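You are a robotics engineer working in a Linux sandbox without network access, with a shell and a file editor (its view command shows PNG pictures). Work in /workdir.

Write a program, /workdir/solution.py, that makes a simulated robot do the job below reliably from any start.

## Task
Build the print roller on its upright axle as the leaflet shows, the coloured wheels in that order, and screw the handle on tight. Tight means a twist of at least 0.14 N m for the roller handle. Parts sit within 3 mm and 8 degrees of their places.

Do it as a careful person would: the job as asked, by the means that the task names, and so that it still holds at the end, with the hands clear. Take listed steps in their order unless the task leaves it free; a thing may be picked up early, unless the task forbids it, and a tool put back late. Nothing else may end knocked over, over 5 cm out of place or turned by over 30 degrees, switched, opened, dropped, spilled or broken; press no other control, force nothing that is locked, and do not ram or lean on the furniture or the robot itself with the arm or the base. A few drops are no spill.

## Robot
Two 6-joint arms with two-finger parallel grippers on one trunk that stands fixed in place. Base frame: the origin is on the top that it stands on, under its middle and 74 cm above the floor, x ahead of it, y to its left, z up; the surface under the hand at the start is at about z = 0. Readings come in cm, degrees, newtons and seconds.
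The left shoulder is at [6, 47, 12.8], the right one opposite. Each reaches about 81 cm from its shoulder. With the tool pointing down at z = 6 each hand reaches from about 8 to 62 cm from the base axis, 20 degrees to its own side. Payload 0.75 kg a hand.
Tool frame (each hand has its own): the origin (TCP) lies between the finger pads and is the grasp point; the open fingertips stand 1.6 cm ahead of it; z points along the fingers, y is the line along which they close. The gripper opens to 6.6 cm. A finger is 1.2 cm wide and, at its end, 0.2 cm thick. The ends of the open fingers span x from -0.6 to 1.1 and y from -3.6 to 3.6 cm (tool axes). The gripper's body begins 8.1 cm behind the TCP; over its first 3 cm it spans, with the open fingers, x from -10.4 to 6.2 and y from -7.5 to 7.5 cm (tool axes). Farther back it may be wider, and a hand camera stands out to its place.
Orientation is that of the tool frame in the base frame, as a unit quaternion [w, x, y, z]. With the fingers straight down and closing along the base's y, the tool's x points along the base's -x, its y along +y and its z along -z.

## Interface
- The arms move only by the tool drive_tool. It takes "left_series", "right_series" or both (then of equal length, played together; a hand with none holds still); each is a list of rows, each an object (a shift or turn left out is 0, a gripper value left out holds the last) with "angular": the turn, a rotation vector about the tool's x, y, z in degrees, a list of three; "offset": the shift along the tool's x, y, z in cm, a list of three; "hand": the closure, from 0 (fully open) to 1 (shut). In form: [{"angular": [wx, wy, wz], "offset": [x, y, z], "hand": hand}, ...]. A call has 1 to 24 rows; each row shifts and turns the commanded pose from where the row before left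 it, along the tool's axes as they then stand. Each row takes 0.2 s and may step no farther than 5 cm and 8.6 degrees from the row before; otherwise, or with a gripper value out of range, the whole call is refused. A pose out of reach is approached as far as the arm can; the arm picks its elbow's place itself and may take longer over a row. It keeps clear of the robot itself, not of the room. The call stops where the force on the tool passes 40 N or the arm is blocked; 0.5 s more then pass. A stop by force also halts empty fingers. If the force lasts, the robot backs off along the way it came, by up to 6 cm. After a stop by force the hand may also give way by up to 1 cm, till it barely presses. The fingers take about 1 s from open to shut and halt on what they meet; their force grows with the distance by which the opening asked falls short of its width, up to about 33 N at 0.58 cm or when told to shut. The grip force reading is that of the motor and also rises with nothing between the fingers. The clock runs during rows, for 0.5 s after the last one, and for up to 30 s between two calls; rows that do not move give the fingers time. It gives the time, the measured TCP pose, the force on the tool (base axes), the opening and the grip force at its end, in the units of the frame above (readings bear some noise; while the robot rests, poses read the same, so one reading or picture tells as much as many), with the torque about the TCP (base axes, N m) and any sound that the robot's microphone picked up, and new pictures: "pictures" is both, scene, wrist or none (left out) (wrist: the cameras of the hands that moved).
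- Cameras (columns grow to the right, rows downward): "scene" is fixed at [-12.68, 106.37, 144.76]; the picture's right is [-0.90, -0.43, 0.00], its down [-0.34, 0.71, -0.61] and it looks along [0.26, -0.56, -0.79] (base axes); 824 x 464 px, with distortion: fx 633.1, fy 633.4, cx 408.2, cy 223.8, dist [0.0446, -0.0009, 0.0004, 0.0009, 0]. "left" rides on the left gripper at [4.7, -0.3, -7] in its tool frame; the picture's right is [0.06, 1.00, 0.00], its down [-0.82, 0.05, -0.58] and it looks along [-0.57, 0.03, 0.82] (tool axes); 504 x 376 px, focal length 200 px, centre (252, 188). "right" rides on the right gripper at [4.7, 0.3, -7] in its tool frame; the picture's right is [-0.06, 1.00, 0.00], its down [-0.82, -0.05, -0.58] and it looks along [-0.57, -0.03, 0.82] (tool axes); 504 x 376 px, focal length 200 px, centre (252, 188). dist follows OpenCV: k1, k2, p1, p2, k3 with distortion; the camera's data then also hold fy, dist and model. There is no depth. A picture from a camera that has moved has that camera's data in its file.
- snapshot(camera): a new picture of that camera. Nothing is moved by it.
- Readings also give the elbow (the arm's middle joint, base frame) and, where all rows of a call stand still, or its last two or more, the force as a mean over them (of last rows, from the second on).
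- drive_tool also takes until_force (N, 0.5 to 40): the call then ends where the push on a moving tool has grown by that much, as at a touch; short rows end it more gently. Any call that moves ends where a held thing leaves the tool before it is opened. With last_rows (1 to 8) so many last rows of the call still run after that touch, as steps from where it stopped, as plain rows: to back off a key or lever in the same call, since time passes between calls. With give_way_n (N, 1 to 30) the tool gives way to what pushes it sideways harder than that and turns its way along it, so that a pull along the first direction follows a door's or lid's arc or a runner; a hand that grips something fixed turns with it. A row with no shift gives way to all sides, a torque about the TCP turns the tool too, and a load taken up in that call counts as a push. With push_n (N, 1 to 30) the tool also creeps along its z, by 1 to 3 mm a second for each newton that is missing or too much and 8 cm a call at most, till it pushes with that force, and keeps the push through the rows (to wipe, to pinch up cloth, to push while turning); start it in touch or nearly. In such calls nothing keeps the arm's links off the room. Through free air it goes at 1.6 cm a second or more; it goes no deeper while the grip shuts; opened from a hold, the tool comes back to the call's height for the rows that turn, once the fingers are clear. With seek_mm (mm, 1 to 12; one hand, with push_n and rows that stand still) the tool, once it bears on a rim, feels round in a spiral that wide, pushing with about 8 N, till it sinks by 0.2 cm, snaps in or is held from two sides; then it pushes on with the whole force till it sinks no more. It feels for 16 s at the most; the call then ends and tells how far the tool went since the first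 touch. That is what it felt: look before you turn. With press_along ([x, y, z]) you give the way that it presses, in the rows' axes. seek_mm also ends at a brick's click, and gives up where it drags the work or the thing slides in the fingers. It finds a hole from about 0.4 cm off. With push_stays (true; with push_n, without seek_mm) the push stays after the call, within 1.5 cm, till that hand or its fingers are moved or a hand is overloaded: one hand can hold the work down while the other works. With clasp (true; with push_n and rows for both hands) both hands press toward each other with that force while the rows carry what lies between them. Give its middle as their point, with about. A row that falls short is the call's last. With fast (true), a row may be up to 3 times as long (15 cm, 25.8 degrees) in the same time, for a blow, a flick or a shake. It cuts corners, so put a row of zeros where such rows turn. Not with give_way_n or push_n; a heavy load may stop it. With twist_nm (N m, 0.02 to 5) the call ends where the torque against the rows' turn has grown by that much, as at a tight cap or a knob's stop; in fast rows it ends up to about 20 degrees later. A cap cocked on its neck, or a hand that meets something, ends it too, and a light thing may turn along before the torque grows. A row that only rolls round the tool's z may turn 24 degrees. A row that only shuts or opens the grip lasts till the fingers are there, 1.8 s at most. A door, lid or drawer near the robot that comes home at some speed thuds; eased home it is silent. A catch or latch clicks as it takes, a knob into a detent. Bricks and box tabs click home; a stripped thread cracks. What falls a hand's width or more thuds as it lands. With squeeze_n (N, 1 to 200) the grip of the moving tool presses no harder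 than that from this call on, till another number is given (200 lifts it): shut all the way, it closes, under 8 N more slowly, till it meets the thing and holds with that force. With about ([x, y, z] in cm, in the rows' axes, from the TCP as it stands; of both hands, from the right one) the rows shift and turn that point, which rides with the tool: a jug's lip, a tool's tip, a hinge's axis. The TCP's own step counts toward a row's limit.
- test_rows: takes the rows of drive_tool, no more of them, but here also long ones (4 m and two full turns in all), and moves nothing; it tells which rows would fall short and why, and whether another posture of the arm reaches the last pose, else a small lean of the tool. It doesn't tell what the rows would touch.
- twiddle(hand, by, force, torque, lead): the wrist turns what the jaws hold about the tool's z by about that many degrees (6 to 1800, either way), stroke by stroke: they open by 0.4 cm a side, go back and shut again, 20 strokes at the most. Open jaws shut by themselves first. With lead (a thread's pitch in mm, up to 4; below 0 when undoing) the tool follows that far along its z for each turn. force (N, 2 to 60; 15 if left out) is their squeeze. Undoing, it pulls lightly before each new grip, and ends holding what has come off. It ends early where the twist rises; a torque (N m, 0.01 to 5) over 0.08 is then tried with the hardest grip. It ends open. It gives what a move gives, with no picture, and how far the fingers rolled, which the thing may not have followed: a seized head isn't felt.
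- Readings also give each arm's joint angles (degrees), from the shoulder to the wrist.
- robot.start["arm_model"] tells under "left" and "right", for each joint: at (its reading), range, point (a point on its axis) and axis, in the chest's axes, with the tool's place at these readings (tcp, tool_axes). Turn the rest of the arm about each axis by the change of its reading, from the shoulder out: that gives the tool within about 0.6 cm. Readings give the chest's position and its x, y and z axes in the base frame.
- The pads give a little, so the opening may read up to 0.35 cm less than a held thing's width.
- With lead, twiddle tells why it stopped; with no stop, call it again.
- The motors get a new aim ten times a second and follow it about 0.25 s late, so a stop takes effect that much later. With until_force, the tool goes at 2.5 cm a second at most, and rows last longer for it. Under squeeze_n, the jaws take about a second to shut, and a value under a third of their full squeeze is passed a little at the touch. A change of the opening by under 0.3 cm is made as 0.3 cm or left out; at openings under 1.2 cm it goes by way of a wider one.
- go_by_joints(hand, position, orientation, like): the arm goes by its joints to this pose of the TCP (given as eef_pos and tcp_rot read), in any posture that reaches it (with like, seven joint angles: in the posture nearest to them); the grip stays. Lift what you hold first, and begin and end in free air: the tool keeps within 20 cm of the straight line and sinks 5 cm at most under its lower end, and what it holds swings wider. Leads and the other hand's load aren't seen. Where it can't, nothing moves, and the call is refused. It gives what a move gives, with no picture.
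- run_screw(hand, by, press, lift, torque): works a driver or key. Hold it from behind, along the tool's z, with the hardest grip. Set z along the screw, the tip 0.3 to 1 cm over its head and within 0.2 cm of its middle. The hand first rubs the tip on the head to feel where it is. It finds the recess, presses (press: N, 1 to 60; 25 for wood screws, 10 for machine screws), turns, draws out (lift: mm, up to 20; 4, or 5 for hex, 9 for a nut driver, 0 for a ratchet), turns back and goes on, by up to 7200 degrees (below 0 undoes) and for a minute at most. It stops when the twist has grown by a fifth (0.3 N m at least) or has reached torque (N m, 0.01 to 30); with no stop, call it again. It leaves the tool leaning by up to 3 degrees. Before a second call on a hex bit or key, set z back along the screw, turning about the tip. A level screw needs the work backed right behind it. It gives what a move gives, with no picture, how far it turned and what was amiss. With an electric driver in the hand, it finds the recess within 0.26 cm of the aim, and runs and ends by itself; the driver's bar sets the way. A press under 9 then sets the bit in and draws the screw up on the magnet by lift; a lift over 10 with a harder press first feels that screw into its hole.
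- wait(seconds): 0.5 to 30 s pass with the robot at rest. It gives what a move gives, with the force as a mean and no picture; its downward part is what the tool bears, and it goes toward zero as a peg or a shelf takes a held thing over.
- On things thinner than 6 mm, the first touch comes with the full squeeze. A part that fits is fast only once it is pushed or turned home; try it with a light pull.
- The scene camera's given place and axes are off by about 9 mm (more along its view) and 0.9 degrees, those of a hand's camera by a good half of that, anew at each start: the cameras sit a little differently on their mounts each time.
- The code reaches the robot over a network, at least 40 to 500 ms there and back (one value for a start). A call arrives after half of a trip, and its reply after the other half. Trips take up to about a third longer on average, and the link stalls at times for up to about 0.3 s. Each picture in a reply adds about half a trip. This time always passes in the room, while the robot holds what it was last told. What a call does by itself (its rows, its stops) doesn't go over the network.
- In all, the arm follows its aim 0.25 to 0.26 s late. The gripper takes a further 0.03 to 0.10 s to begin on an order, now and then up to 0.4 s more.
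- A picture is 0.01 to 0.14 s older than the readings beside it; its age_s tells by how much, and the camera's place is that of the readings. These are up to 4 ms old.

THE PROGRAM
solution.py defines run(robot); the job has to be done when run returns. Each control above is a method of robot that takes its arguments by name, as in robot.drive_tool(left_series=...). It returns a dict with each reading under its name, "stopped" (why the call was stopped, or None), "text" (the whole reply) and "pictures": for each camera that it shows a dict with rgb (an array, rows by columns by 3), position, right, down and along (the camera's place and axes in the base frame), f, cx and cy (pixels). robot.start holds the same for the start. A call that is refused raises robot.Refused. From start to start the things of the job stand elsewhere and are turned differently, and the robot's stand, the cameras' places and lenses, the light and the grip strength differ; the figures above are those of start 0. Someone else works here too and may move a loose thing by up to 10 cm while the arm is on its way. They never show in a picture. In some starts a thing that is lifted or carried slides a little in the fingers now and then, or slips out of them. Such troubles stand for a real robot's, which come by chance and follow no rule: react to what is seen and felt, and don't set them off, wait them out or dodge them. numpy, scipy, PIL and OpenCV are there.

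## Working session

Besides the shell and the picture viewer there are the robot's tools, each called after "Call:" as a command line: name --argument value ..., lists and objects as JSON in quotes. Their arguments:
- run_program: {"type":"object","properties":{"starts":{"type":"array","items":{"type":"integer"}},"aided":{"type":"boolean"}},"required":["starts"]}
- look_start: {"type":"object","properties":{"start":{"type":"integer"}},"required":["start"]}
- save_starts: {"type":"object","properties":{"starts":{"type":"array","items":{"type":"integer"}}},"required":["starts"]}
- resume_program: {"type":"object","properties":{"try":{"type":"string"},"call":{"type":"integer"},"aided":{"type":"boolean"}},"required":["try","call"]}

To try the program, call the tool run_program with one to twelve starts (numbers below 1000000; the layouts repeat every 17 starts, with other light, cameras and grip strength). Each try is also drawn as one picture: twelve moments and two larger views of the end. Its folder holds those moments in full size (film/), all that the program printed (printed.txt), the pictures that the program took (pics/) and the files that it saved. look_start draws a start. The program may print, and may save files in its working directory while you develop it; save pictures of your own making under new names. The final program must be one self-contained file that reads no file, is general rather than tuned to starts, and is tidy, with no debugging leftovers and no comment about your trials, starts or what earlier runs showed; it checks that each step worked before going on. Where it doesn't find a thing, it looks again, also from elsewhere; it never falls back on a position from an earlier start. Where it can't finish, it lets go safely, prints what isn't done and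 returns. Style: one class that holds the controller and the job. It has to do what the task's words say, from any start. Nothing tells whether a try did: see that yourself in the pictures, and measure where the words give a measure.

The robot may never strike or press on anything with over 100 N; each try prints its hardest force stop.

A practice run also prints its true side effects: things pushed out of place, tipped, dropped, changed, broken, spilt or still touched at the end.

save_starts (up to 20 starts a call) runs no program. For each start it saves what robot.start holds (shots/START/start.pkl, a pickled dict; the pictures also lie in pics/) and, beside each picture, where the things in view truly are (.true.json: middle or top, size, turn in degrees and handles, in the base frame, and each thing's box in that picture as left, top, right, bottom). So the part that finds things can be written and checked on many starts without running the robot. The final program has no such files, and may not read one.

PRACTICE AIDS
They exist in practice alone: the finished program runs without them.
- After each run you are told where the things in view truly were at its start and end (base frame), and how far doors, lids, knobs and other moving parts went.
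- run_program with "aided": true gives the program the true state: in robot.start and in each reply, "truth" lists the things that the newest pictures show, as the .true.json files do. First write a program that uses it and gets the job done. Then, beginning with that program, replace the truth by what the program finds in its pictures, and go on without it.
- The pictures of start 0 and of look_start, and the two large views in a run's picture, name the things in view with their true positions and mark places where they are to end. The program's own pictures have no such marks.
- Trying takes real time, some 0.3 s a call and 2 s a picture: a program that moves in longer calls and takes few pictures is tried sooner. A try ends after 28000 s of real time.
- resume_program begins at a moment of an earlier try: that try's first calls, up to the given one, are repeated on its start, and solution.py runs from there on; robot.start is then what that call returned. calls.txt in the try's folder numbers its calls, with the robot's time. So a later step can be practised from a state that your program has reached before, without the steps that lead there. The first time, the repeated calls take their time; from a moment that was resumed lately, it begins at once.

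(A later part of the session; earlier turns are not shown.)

```bash
cd /workdir; ls; ls dev src; wc -l src/*; cat /tmp/j3.py
```

```text
__pycache__
dev
pics
runs
shots
solution.py
src
start0
dev:
build.sh
cal.py
cal2.py
cal_003_start0.pkl
cal_003_start8.pkl
col.py
cover.py
cover2.py
dims.py
dims2.py
e1.py
e2.py
e3.py
ed.py
err_003_start0.pkl
err_003_start8.pkl
fdir.py
fing.py
fr.py
kin.py
lib0.py
mk.sh
mont.py
off.py
out.sh
probe.py
reach.py
rep.sh
resume.py
tc_002_start0.pkl
tc_003_start0.pkl
tc_003_start8.pkl
tc_004_start0.pkl
v1.py

src:
a_head.py
b_robot.py
c_vision.py
d_job.py
z_dev.py
  214 src/a_head.py
  294 src/b_robot.py
  348 src/c_vision.py
  622 src/d_job.py
   43 src/z_dev.py
 1521 total
def job(b):
    b.read(b.robot.wait(seconds=0.5))
    hand="right"; b.guess_aim(hand); arm=b.arms[hand]
    rng=np.random.default_rng(0); out=[]
    arm.errors[:]=0
    base=arm.joints.copy()
    while len(out)<420:
        r,a=rng.uniform(9,22),np.radians(rng.uniform(-40,120))
        tool=downward((6+r*np.cos(a),-47+r*np.sin(a),rng.uniform(1.5,8)),rng.uniform(0,360),rng.uniform(-50,35))
        j=arm_joints(hand,tool)
        if b.joint_margin(hand,j)<1: continue
        g=b.clearance(hand,j,6.1,np.array(ROBOT_POSTS))
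        if g<-3 or (g>2.5 and rng.random()<.8): continue
        step=step_between(arm.aim,tool)
        t=b.robot.test_rows(right_series=[{"angular":step[:3].tolist(),"offset":step[3:].tolist()}])["text"]
        out.append((j,g,t))
    pickle.dump(out,open('tests.pkl','wb'))
```

```bash
cd /workdir; cat src/a_head.py src/b_robot.py
```

```text
"""Builds the print roller on its upright axle and screws the handle on.

Lengths are in cm and angles in degrees; a pose is a 4 x 4 matrix. The arms and the hand cameras are not quite
where they read, so the program calibrates them on what it sees and works in that calibrated frame.
"""
from collections import Counter
from itertools import islice, permutations, product
from types import SimpleNamespace as Record

import cv2
import numpy as np
from scipy.optimize import least_squares
from scipy.spatial.transform import Rotation

# The robot.
HANDS = ("left", "right")
SIDE = {"left": 1, "right": -1}
SHOULDER = {hand: np.array([6.0, 47.0 * SIDE[hand], 12.8]) for hand in HANDS}
UPPER_ARM, FOREARM, WRIST_TO_TOOL = (6.0, 0.0, 30.0), 30.0, 19.97
JOINT_LOW = np.array([-75.5, -100, 23, -120, 14, -168])  # of the left arm; the right one is its mirror image
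JOINT_HIGH = np.array([64.5, 67, 165, 120, 116, 168])
JOINT_PACE = np.array([3.0, 3.0, 4.0, 6.0, 6.0, 6.0])  # in one row
# How far each joint's aim must lie from it, going down and going up: with the tool 40 cm out, and more per 20 cm.
JOINT_LAG = np.array([[(-0.17, -2.0, -0.8, -0.15, -0.2, -0.25), (0.17, -0.15, 0.1, 0.15, 0.2, 0.25)],
                      [(0, -0.9, -0.1, 0, 0, 0), (0, -0.3, -0.1, 0, 0, 0)]])
LAG_DOUBT = np.array([[(0.15, 0.5, 0.3, 0.15, 0.15, 0.15)] * 2, [(0, 0.25, 0.15, 0, 0, 0)] * 2])
ERROR_SIZES = np.array([0.4, 0.4, 0.4, 1.5, 2.5, 2.5,  # joint offsets
                        0.5, 0.5, 0.5, 0.7, 0.7, 0.7,  # turn and shift of the camera on its mount
                        0.8, 0.8, 0.4])  # shift of the shoulder
OPENING = 6.6
TIP_Z, TIP_FAR, TIP_NEAR = 1.6, -0.25, 0.78  # a fingertip's edge in the tool frame, seen from the camera
FAR_EDGE, NEAR_EDGE = (-0.32, 0.08, -1.0), (0.17, 0.54, -1.0)  # the edges that run back from its corners
FINGER_X = (TIP_FAR + TIP_NEAR) / 2
BODY_Z = -8.1
CAMERA_AXIS = np.array([-0.57, 0.0, 0.82])
FINGER_BALLS = np.array([(0.25, 0.2, 1.2, 0.55), (0.25, 0.6, 0.0, 0.9), (0.25, 1.2, -1.8, 1.4), (0.2, 2.0, -4.8, 2.1)])
BODY_BALLS = np.array([(0, y, -10, 2.0) for y in (-6, -3, 3, 6)]  # centre and radius, in the tool frame
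                      + [(x, y, -10, 2.0) for x in (-8.6, -5.5, -2.5) for y in (-1.2, 1.2)]
                      + [(4.6, y, -8.2, 2.0) for y in (-1, 1)] + [(2, 0, -12, 4), (0, 0, -16, 4), (0, 0, -20, 4.5)])
ROBOT_POSTS = [(0, 0, 5.8, 5.5), (0, 0, 4.6, 11), (0, 0, 3.2, 150),  # x, y, radius and top
               (6, 47, 11, 8), (6, -47, 11, 8)]
PARKED = (26, 44, 26, 0, -10)  # x, y, z, yaw and pitch of the left hand; the right one is its mirror image
LOOKOUTS = ((24, 40, 26, 10, -5), (38, 28, 26, 100, -8), (30, 20, 26, 0, -24), (24, 27, 26, -45, -25),
            (37, 31, 25, -90, -12), (35, 15, 26, -140, -5), (31, 36, 27, -178, -3))
LOOKOUT_OFFSETS = ((0, 0, 0, 0, 0), (-1, -4, 0, 22, 0), (3, 4, 0, -22, 0))

# The kit. A part's frame lies at its centre, with z along its axis; the handle's bore opens toward -z.
WHEELS = ("yellow wheel", "green wheel", "red wheel", "purple wheel")
SIZES = {**{wheel: (2.54, 1.6) for wheel in WHEELS},  # radius and height
         "spacer": (1.9, 0.9), "end disc": (2.2, 0.9), "handle": (1.5, 5.5)}
STOCK = {**{kind: 1 for kind in SIZES}, "spacer": 3}
HOLE, DISC_BEVEL, HANDLE_FLATS, HANDLE_BEVEL = 1.5, 0.06, 2.57, 0.18
HANDLE_OVERLAP = 4.5  # how far the fingers reach down the handle to turn it
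APPROACH = 6.0  # how far the hand comes straight down to a part, and lifts it
RELAY_COST = 1.6  # of setting a part down and taking it anew, against the strain of a pose
SHAFT, SHAFT_TOP, CHAMFER_TOP, CHAMFER_WIDTH = 1.4, 16.7, 17.1, 0.84
STUD_RADIUS, STUD_TOP = 0.4, 18.4
THREAD_START, THREAD_END = 17.7, 17.2  # levels of the handle's underside
SNUG, TIGHT = 0.11, 0.34  # N m as read at the wrist, its friction included
FLANGE_RADIUS, FLANGE_TOP = 2.2, 7.1
SOCKET_RADIUS, SOCKET_TOP = 2.85, 4.1
LEAFLET_WIDTH, LEAFLET_HEIGHT, LEAFLET_LEAN = 42.0, 30.4, 30.0
WHEEL_PANELS = ((-5.1, 23.5), (15.2, 23.5), (-5.1, 14.6), (15.2, 14.6))  # the new part in steps 2, 4, 6 and 8
TOP_VIEW_PANEL = (15.2, 4.8)

# Colours against the wood of the table: ranges of log red/green, log blue/green and log green.
COLOURS = {
    "yellow wheel": ((-0.28, 0.08), (-3.0, -0.18), (-0.3, 3.0)),
    "green wheel": ((-3.0, -0.4), (-0.6, 0.0), (-1.0, 3.0)),
    "red wheel": ((0.4, 3.0), (-0.05, 0.45), (-1.5, 3.0)),
    "purple wheel": ((0.0, 0.45), (0.55, 3.0), (-1.5, 3.0)),
    "spacer": ((-0.32, -0.09), (0.18, 0.48), (-0.3, 3.0)),
    "end disc": ((-0.05, 0.22), (0.055, 0.36), (-1.4, 0.1)),
    "handle": ((-3.0, -0.14), (0.49, 3.0), (-1.7, 3.0)),
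}
PRINTED_COLOURS = ((0.03, -0.35), (-0.47, -0.07), (0.45, 0.28), (0.14, 0.76))  # of the wheels on the leaflet


class Trouble(Exception):
    """A step did not work, and may be tried again."""


class Stuck(Exception):
    """The job cannot go on."""


def shift(x=0.0, y=0.0, z=0.0):
    """The pose that shifts by so much; arrays give a stack of poses."""
    offset = np.stack(np.broadcast_arrays(x, y, z), axis=-1)
    pose = np.broadcast_to(np.eye(4), offset.shape[:-1] + (4, 4)).copy()
    pose[..., :3, 3] = offset
    return pose


def turn(axis, angle):
    """The pose that turns about the axis "x", "y" or "z"; an array gives a stack of poses."""
    angle = np.radians(angle)
    i, j = {"x": (1, 2), "y": (2, 0), "z": (0, 1)}[axis]
    pose = np.broadcast_to(np.eye(4), angle.shape + (4, 4)).copy()
    pose[..., i, i] = pose[..., j, j] = np.cos(angle)
    pose[..., j, i] = np.sin(angle)
    pose[..., i, j] = -np.sin(angle)
    return pose


def downward(position, yaw, pitch=0.0):
    """A tool pose with the fingers down; a negative pitch swings them away from the camera's side."""
    return shift(*position) @ turn("z", yaw) @ turn("y", 180.0 + pitch)


def step_pose(step):
    """The pose of a rotation vector and a shift, given as six numbers."""
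    pose = shift(*step[..., 3:].T)
    pose[..., :3, :3] = Rotation.from_rotvec(step[..., :3], degrees=True).as_matrix()
    return pose


def step_between(start, end):
    """The rotation vector and the shift from one pose to another, in the axes of the first."""
    pose = np.linalg.inv(start) @ end
    return np.concatenate([Rotation.from_matrix(pose[..., :3, :3]).as_rotvec(degrees=True), pose[..., :3, 3]], -1)


def place(pose, points):
    """Points of a pose's frame in the frame around it."""
    origin = pose[..., None, :3, 3] if pose.ndim > 2 else pose[:3, 3]
    return np.asarray(points, float) @ np.swapaxes(pose[..., :3, :3], -1, -2) + origin


def heading(vector):
    return np.degrees(np.arctan2(vector[1], vector[0]))


def apart(pose, other):
    """The distance between two poses along the table."""
    return np.linalg.norm((pose - other)[:2, 3])


def alike(pose, other):
    """Whether two poses differ by no more than two measurements of the same one may."""
    step = step_between(pose, other)
    return np.linalg.norm(step[:3]) < 4.5 and np.linalg.norm(step[3:]) < 0.22


def upright(pose):
    return abs(pose[2, 2]) > 0.7


def top_of(kind, pose):
    return pose[2, 3] + (SIZES[kind][1] / 2 if upright(pose) else SIZES[kind][0])


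def wrap(angle, period=360.0):
    return (angle + period / 2) % period - period / 2


def arm_frames(hand, joints):
    """The poses of the forearm and of the tool at these joint angles."""
    waist, shoulder, elbow, roll, wrist, twist = np.moveaxis(joints, -1, 0)
    forearm = shift(*SHOULDER[hand]) @ turn("z", waist) @ turn("y", shoulder) @ shift(*UPPER_ARM) @ turn("y", elbow)
    tool = forearm @ shift(z=FOREARM) @ turn("z", roll) @ turn("y", wrist) @ turn("z", twist) @ shift(z=WRIST_TO_TOOL)
    return forearm, tool


def arm_joints(hand, tool):
    """The joint angles that give this tool pose; out of reach, the arm comes out stretched."""
    x, y, z = np.moveaxis(tool[..., :3, 3] - WRIST_TO_TOOL * tool[..., :3, 2] - SHOULDER[hand], -1, 0)
    upper, crook = np.linalg.norm(UPPER_ARM), np.arctan2(UPPER_ARM[0], UPPER_ARM[2])
    bend = np.arccos(np.clip((x * x + y * y + z * z - upper ** 2 - FOREARM ** 2) / (2 * upper * FOREARM), -1, 1))
    lean = np.arctan2(np.hypot(x, y), z) - np.arctan2(FOREARM * np.sin(bend), upper + FOREARM * np.cos(bend))
    waist, shoulder, elbow = np.degrees([np.arctan2(y, x), lean - crook, bend + crook])
    rest = turn("y", -shoulder - elbow) @ turn("z", -waist) @ tool
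    wrist = np.degrees([np.arctan2(rest[..., 1, 2], rest[..., 0, 2]), np.arccos(np.clip(rest[..., 2, 2], -1, 1)),
                        np.arctan2(rest[..., 2, 1], -rest[..., 2, 0])])
    return np.stack([waist, shoulder, elbow, *wrist], axis=-1)


def line(start, end, count=6):
    """Samples of a straight edge, as rows of point and tangent."""
    start, end = np.array(start, float), np.array(end, float)
    points = np.linspace(start, end, count + 2)[1:-1]
    return np.c_[points, np.tile((end - start) / np.linalg.norm(end - start), (count, 1))]


def arc(radius, z, count, middle=0.0, span=360.0):
    """Samples of an arc round the z axis, as rows of point and tangent."""
    angle = np.radians(middle + span * (np.arange(count) - (count - 1) / 2) / count)
    cos, sin, zero = np.cos(angle), np.sin(angle), np.zeros(count)
    return np.c_[radius * cos, radius * sin, zero + z, -sin, cos, zero]


def polygon(flats, z, sides):
    """The corners of a regular polygon that has flats across the y axis."""
    return arc(flats / 2 / np.cos(np.pi / sides), z, sides, middle=90.0)[:, :3]


def solid_edges(rings, eye, count, creases=True):
    """Samples of the edges that an eye sees of the convex solid that these polygons span, the lowest first.

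    Without creases, the edges inside its outline are left out unless they run along z.
    """
    rings = np.array(rings)
    levels, sides = rings.shape[:2]
    faces = [[(0, i) for i in reversed(range(sides))], [(levels - 1, i) for i in range(sides)]]
    faces += [[(k, i), (k, (i + 1) % sides), (k + 1, (i + 1) % sides), (k + 1, i)]
              for k in range(levels - 1) for i in range(sides)]
    edges = Counter()
    for face in faces:
        a, b, c = (rings[corner] for corner in face[:3])
        if np.cross(b - a, c - b) @ (eye - a) > 0:
            edges.update(tuple(sorted(edge)) for edge in zip(face, face[1:] + face[:1]))
    return np.vstack([line(rings[a], rings[b], count) for (a, b), shared in sorted(edges.items())
                      if np.linalg.norm(rings[a] - rings[b]) > 0.5
                      and (creases or shared == 1 or np.allclose(rings[a][:2], rings[b][:2]))])


class RollerBuilder:
    """The controller of both arms, and the job."""

    def __init__(self, robot):
        self.robot = robot
        self.random = np.random.default_rng(1)
        self.arms = {hand: Record(errors=np.zeros(15), lag=JOINT_LAG.copy(), course=np.ones(6, int), load=None,
                                  doubt=np.diag(np.r_[np.zeros(6), LAG_DOUBT.ravel() ** 2]), parked=False,
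                                  wood=np.array([0.2, -0.33, 4.9], np.float32)) for hand in HANDS}
        self.read(robot.start)
        for hand, arm in self.arms.items():
            picture = robot.start["pictures"][hand]
            camera = np.r_[np.array([picture[key] for key in ("right", "down", "along", "position")]).T, [[0, 0, 0, 1]]]
            arm.mount = step_pose(step_between(arm_frames(hand, arm.joints)[1], camera))
            self.guess_aim(hand)
        self.sightings, self.parts, self.stack, self.last_seen = [], [], [], {}
        self.axle = self.leaflet = None
        self.centred = False  # whether the top of the stack has been measured since it was last touched
        self.unchecked = False  # whether a part has left the fingers at the axle and has not been looked for there

    # ---- The arms ----

    def read(self, reply):
        for hand, arm in self.arms.items():
            pose = shift(*reply[f"{hand}_eef_pos"])
            pose[:3, :3] = Rotation.from_quat(np.roll(reply[f"{hand}_tcp_rot"], -1)).as_matrix()
            arm.joints = arm_joints(hand, pose)
            arm.opening = reply[f"{hand}_gripper_width"]
        return reply

    def tool(self, hand, joints=None):
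        """The calibrated pose of the tool, now or at these joint readings."""
        arm = self.arms[hand]
        return shift(*arm.errors[12:]) @ arm_frames(hand, (arm.joints if joints is None else joints) + arm.errors[:6])[1]

    def joints_for(self, hand, tool):
        """The joint readings at which the tool has this calibrated pose."""
        errors = self.arms[hand].errors
        return arm_joints(hand, shift(*-errors[12:]) @ tool) - errors[:6]

    def mount(self, hand):
        """The calibrated pose of the camera in the tool frame."""
        arm = self.arms[hand]
        return shift(*arm.errors[9:12]) @ arm.mount @ step_pose(np.r_[arm.errors[6:9], 0, 0, 0])

    def rows(self, hand, aims):
        """The rows that take the hand's aim through these poses, with long steps split."""
        poses = [self.arms[hand].aim]
        for aim in aims:
            step = step_between(poses[-1], aim)
            pieces = int(max(np.linalg.norm(step[:3]) / 8.4, np.linalg.norm(step[3:]) / 4.9)) + 1
            poses += list(poses[-1] @ step_pose(np.linspace(0, 1, pieces + 1)[1:, None] * step))
        steps = step_between(np.array(poses[:-1]), np.array(poses[1:]))
        return [{"angular": step[:3].tolist(), "offset": step[3:].tolist()} for step in steps]

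    def drive(self, hand, rows, look=False, **options):
        """Plays rows in as many calls as they need; gives the last reply."""
        for first in range(0, len(rows), 24):
            if look and first + 24 >= len(rows):
                options["pictures"] = "wrist"
            reply = self.read(self.robot.drive_tool(**{f"{hand}_series": rows[first:first + 24]}, **options))
            if reply["stopped"] or "out of reach" in reply["text"]:
                say("STOP", reply["text"])  #dbg
                self.guess_aim(hand)
                raise Trouble(f"the {hand} arm was stopped")
        return reply

    def lag_terms(self, hand, joints):
        """The matrix that turns the arm's table of lags into the lag of each joint on its present course."""
        reach = np.linalg.norm(arm_frames(hand, joints)[1][:2, 3] - SHOULDER[hand][:2])
        course = self.arms[hand].course
        return np.kron([1, reach / 20 - 2], np.c_[np.diag(1 - course), np.diag(course)])

    def aim_for(self, hand, joints):
        return arm_frames(hand, joints + self.lag_terms(hand, joints) @ self.arms[hand].lag.ravel())[1]

    def guess_aim(self, hand):
        """Guesses the robot's own aim where it is not known: at the start, after a stop and after its own skills."""
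        arm = self.arms[hand]
        arm.aim = arm.anchor = self.aim_for(hand, arm.joints)
        arm.doubt[:6] = arm.doubt[:, :6] = 0
        arm.doubt[:6, :6] = np.diag([1.0, 1.0, 1.0, 0.3, 0.3, 0.6])

    def learn_lag(self, hand, wanted):
        """A Kalman step on the lags and on the guessed aim, from how far a free move ended off its goal."""
        arm = self.arms[hand]
        nudged = arm.anchor @ step_pose(0.01 * np.eye(6)) @ np.linalg.inv(arm.anchor) @ arm.aim
        effect = np.c_[100 * (arm_joints(hand, nudged) - arm_joints(hand, arm.aim)).T, -self.lag_terms(hand, wanted)]
        gain = arm.doubt @ effect.T @ np.linalg.inv(effect @ arm.doubt @ effect.T + 0.05 * np.eye(6))
        change = gain @ (arm.joints - wanted)
        arm.doubt = arm.doubt - gain @ effect @ arm.doubt + np.diag(np.r_[np.zeros(6), LAG_DOUBT.ravel() ** 2 / 200])
        arm.aim = arm.anchor @ step_pose(change[:6]) @ np.linalg.inv(arm.anchor) @ arm.aim
        arm.lag += change[6:].reshape(arm.lag.shape)

    def follow(self, hand, path, opening=None, look=False, free=True):
        """Follows a path of joint readings, aiming ahead of each joint by its lag; may give a view at the end."""
        arm = self.arms[hand]
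        aims = []
        for change, joints in zip(np.diff([arm.joints, *path], axis=0), path):
            arm.course = np.where(abs(change) > 0.01, change > 0, arm.course)
            aims.append(self.aim_for(hand, joints))
        rows = self.rows(hand, aims) + [{}]
        if opening is not None:
            rows[0]["hand"] = 1 - opening / OPENING
        arm.aim = aims[-1]
        reply = self.drive(hand, rows, look)
        say("   follow", hand, len(rows), "t", reply["time_s"], "miss", arm.joints - path[-1], "xyz", self.tool(hand)[:3, 3] - self.tool(hand, path[-1])[:3, 3], "F", reply[hand + "_force"], "w", arm.opening, "course", arm.course)  #dbg
        if free:
            self.learn_lag(hand, path[-1])
        return self.take_view(hand, reply["pictures"][hand]) if look else None

    @staticmethod
    def eased(length):
        """Shares of a way for rows of a mean length of one, slow at both ends."""
        count = int(length) + 1
        return (1 - np.cos(np.pi * np.arange(1, count + 1) / count)) / 2

    def glide(self, hand, goal, pace=1.2, **options):
        """Moves the tool straight to a pose, by about so many cm a row."""
        start = self.tool(hand)
        step = step_between(start, goal)
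        shares = self.eased(max(np.linalg.norm(step[:3]) / 4, np.linalg.norm(step[3:])) / pace)
        path = self.joints_for(hand, start @ step_pose(shares[:, None] * step))
        if self.joint_margin(hand, path[-1]) < -5 or np.abs(np.diff([self.arms[hand].joints, *path], axis=0)).max() > 30:
            raise Trouble(f"the {hand} arm cannot go straight there")
        return self.follow(hand, path, **options)

    def miss(self, hand, goal, point=(0, 0, 0)):
        """How far a point of the tool frame is from where it would be with the tool at the goal."""
        return place(self.tool(hand), point) - place(goal, point)

    def settle(self, hand, goal, tolerance=0.1, point=(0, 0, 1), tries=6):
        """Nudges the tool in free air until friction leaves it close enough to the goal."""
        arm, joints, extra = self.arms[hand], self.joints_for(hand, goal), np.zeros(6)
        for _ in range(tries):
            short = joints - arm.joints
            if np.linalg.norm(self.miss(hand, goal, point) * (1, 1, 0.5)) < tolerance and np.abs(short).max() < 1.0:
                break
            onward = (short > 0) == arm.course
            short = np.where(abs(short) > np.where(onward, 0.06, 0.14), short, 0)
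            extra = np.where(onward | (short == 0), np.clip(extra + 0.8 * short, -1.5, 1.5), 0)
            arm.course = np.where(short == 0, arm.course, short > 0)
            aim = self.aim_for(hand, joints + extra)
            rows, arm.aim = self.rows(hand, [aim]), aim
            self.drive(hand, rows + [{}])
            say("      nudge", arm.joints - joints, self.miss(hand, goal, point), arm.course)  #dbg

    def grip(self, hand, opening, **options):
        """Moves the fingers alone."""
        return self.drive(hand, [{"hand": 1 - opening / OPENING}, {}], **options)

    def roll(self, hand, angle, **options):
        """Turns the tool about its own axis; gives the reply."""
        count = int(abs(angle) / 12) + 1
        rows = [{"angular": [0, 0, angle / count]}] * count + [{}] * 3
        reply = self.read(self.robot.drive_tool(**{f"{hand}_series": rows}, **options))
        self.arms[hand].aim = self.arms[hand].aim @ turn("z", angle)
        if reply["stopped"]:
            self.guess_aim(hand)
            if "torque" not in reply["stopped"]:
                raise Trouble(f"the {hand} arm was stopped")
        return reply

    def look(self, hand):
        self.drive(hand, [{}])
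        return self.take_view(hand, self.robot.snapshot(camera=hand)["pictures"][hand])

    # ---- Keeping clear ----

    @staticmethod
    def joint_margin(hand, joints):
        joints = joints * (SIDE[hand], 1, 1, 1, 1, 1)
        return np.minimum(joints - JOINT_LOW, JOINT_HIGH - joints).min(axis=-1)

    def posts(self, *ignored):
        """The things on the table as upright posts; until the axle is found, one low post covers the whole table."""
        if self.axle is None:
            return np.array(ROBOT_POSTS + [(0, 0, 200, STUD_TOP + 1)])
        posts = list(ROBOT_POSTS)
        if not any(thing is self.axle for thing in ignored):
            tiers = [(5.5, 0.6), (SOCKET_RADIUS, min(self.stack_top(), THREAD_END)), (1.0, STUD_TOP)]
            tiers += [(1.6, THREAD_START + SIZES["handle"][1])] * ("handle" in self.stack)
            posts += [(*self.axle.pose[:2, 3], *tier) for tier in tiers]
        for part in self.parts:
            if not any(thing is part for thing in ignored):
                middles = place(part.pose, [(0, 0, -1.4), (0, 0, 1.4)] if part.kind == "handle" else [(0, 0, 0)])
                posts += [(x, y, SIZES[part.kind][0] + 0.2, top_of(part.kind, part.pose)) for x, y, _ in middles]
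        return np.array(posts)

    def room_at(self, points, posts):
        """The distance from points to the nearest post or to the leaflet."""
        aside = np.linalg.norm(points[..., None, :2] - posts[:, :2], axis=-1) - posts[:, 2]
        above = points[..., None, 2] - posts[:, 3]
        room = np.where((aside > 0) & (above > 0), np.hypot(aside, above), np.maximum(aside, above)).min(axis=-1)
        return np.minimum(room, self.off_leaflet(points) - 0.5)

    def off_leaflet(self, points):
        """How far points lie outside the leaflet and the space behind it."""
        if self.leaflet is None:
            return np.full(points.shape[:-1], np.inf)
        x, y, z = np.moveaxis(place(np.linalg.inv(self.leaflet.pose), points), -1, 0)
        sin, cos = np.sin(np.radians(LEAFLET_LEAN)), np.cos(np.radians(LEAFLET_LEAN))
        return np.max([abs(x) - LEAFLET_WIDTH / 2, z * sin - y * cos, z - LEAFLET_HEIGHT * cos], axis=0)

    def clearance(self, hand, joints, opening, posts, load=None):
        """The least gap between the arm, with what it holds, and the things around it, at each set of joints."""
        fingers = FINGER_BALLS + (0, opening / 2, 0, 0)
        balls = np.r_[BODY_BALLS, fingers, fingers * (1, -1, 1, 1)]
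        if load:
            radius, height = SIZES[load.kind]
            if load.kind == "handle":
                middles, size = [(0, 0, z) for z in (-1.5, 0, 1.5)], radius
            else:
                middles, size = arc(radius - height / 2, 0, 10)[:, :3], height / 2
            balls = np.r_[balls, np.c_[place(load.grip, middles), np.full(len(middles), size)]]
        forearm = place(arm_frames(hand, joints)[0], [(0, 0, z) for z in (0, 8, 16, 24)])
        points = np.concatenate([forearm, place(self.tool(hand, joints), balls[:, :3])], axis=-2)
        radii = np.r_[np.full(4, 4.5), balls[:, 3]]
        over_table = (points[..., 2] - radii)[..., :4 + len(BODY_BALLS)].min(axis=-1)
        return np.minimum((self.room_at(points, posts) - radii).min(axis=-1), over_table)

    def strain(self, hand, tools, opening, posts):
        """A cost for each tool pose that grows near joint limits and obstacles, and is endless at them."""
        joints = self.joints_for(hand, tools)
        margin, gap = self.joint_margin(hand, joints), self.clearance(hand, joints, opening, posts)
        cost = np.maximum(0, 1 - margin / 14) ** 2 + np.maximum(0, 1.2 - gap / 2) ** 2 + (joints[..., 3] / 90) ** 2
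        return np.where((margin > 0) & (gap > 0.15), cost, np.inf)

    def route(self, hand, goal, opening, then=()):
        """A clear path of joints to a tool pose, from which the poses after it are in reach; or None."""
        arm, posts = self.arms[hand], np.r_[self.posts(), [(0, 0, 200, 2.0)]]
        ends = np.array([arm.joints, self.joints_for(hand, goal)])
        gaps, tools = self.clearance(hand, ends, opening, posts, arm.load), self.tool(hand, ends)

        def clear(path):
            """Whether it keeps 2 cm off everything, or less only near an end that is itself closer."""
            away = np.linalg.norm(self.tool(hand, path)[:, None, :3, 3] - tools[:, :3, 3], axis=2)
            wanted = np.minimum(2.0, (np.minimum(gaps - 0.2, 0.75 * gaps) + 0.1 * away).min(axis=1))
            return (self.clearance(hand, path, opening, posts, arm.load) > wanted).all()

        for scatter in (0, 2, 4):
            firsts, lasts = ([[]] + [[via] for via in self.vias(hand, tool, scatter) if clear(np.linspace(end, via, 9))]
                             for end, tool in zip(ends, tools))
            paths = [self.through([ends[0], *first, *last, ends[1]]) for first, last in product(firsts, lasts)]
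            for path in islice(filter(clear, sorted(paths, key=len)), 2):
                if self.in_reach(hand, [*path[::-len(path) // 16][::-1], *(self.joints_for(hand, pose) for pose in then)]):
                    say("scatter", scatter) if scatter else 0  #dbg
                    return path
        return None

    def vias(self, hand, tool, scatter):
        """Joints that a path may pass on its way to or from a tool pose: above it, and scattered by so many rows."""
        inward = np.r_[SHOULDER[hand][:2] - tool[:2, 3], 0] / np.linalg.norm(SHOULDER[hand][:2] - tool[:2, 3])
        moves = [pull * inward + (0, 0, max(0, height - tool[2, 3]))
                 for height, pull in ((14, 0), (24, 0), (24, 7), (28, 0), (28, 14), (24, -7))]
        vias = self.joints_for(hand, shift(*np.transpose(moves)) @ tool).repeat(7 if scatter else 1, axis=0)
        vias += scatter * JOINT_PACE * self.random.normal(size=vias.shape)
        return vias[self.joint_margin(hand, vias) > 0]

    def through(self, corners):
        """A path of joints through these, with one set for each row."""
        marks = np.r_[0, np.cumsum(np.linalg.norm(np.diff(corners, axis=0) / JOINT_PACE, axis=1) + 1e-6)]
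        along = self.eased(marks[-1] + 1) * marks[-1]
        return np.transpose([np.interp(along, marks, joint) for joint in np.transpose(corners)])

    def in_reach(self, hand, path):
        """Whether the robot would take the arm through these joints without meeting itself."""
        poses = np.array([self.arms[hand].aim, *arm_frames(hand, np.array(path))[1]])
        rows = [{"angular": step[:3].tolist(), "offset": step[3:].tolist()}
                for step in step_between(poses[:-1], poses[1:])]
        text = self.robot.test_rows(**{f"{hand}_series": rows})["text"]
        if "fall short" in text: say("TEST", text)  #dbg
        return "fall short" not in text

    def travel(self, hand, path, opening=None):
        """Follows a route and gives a view from its end."""
        self.arms[hand].parked = False
        return self.follow(hand, path, opening, look=True)

    @staticmethod
    def station(hand, x, y, z, yaw, pitch):
        """A pose that is given for the left hand, or its mirror image for the right one."""
        return downward((x, y * SIDE[hand], z), yaw * SIDE[hand], pitch)

    def park(self, hand):
        arm = self.arms[hand]
        if not arm.parked:
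            path = self.route(hand, self.station(hand, *PARKED), arm.opening)
            if path is None:
                raise Trouble(f"the {hand} arm finds no way back")
            self.follow(hand, path)
            arm.parked = True
```

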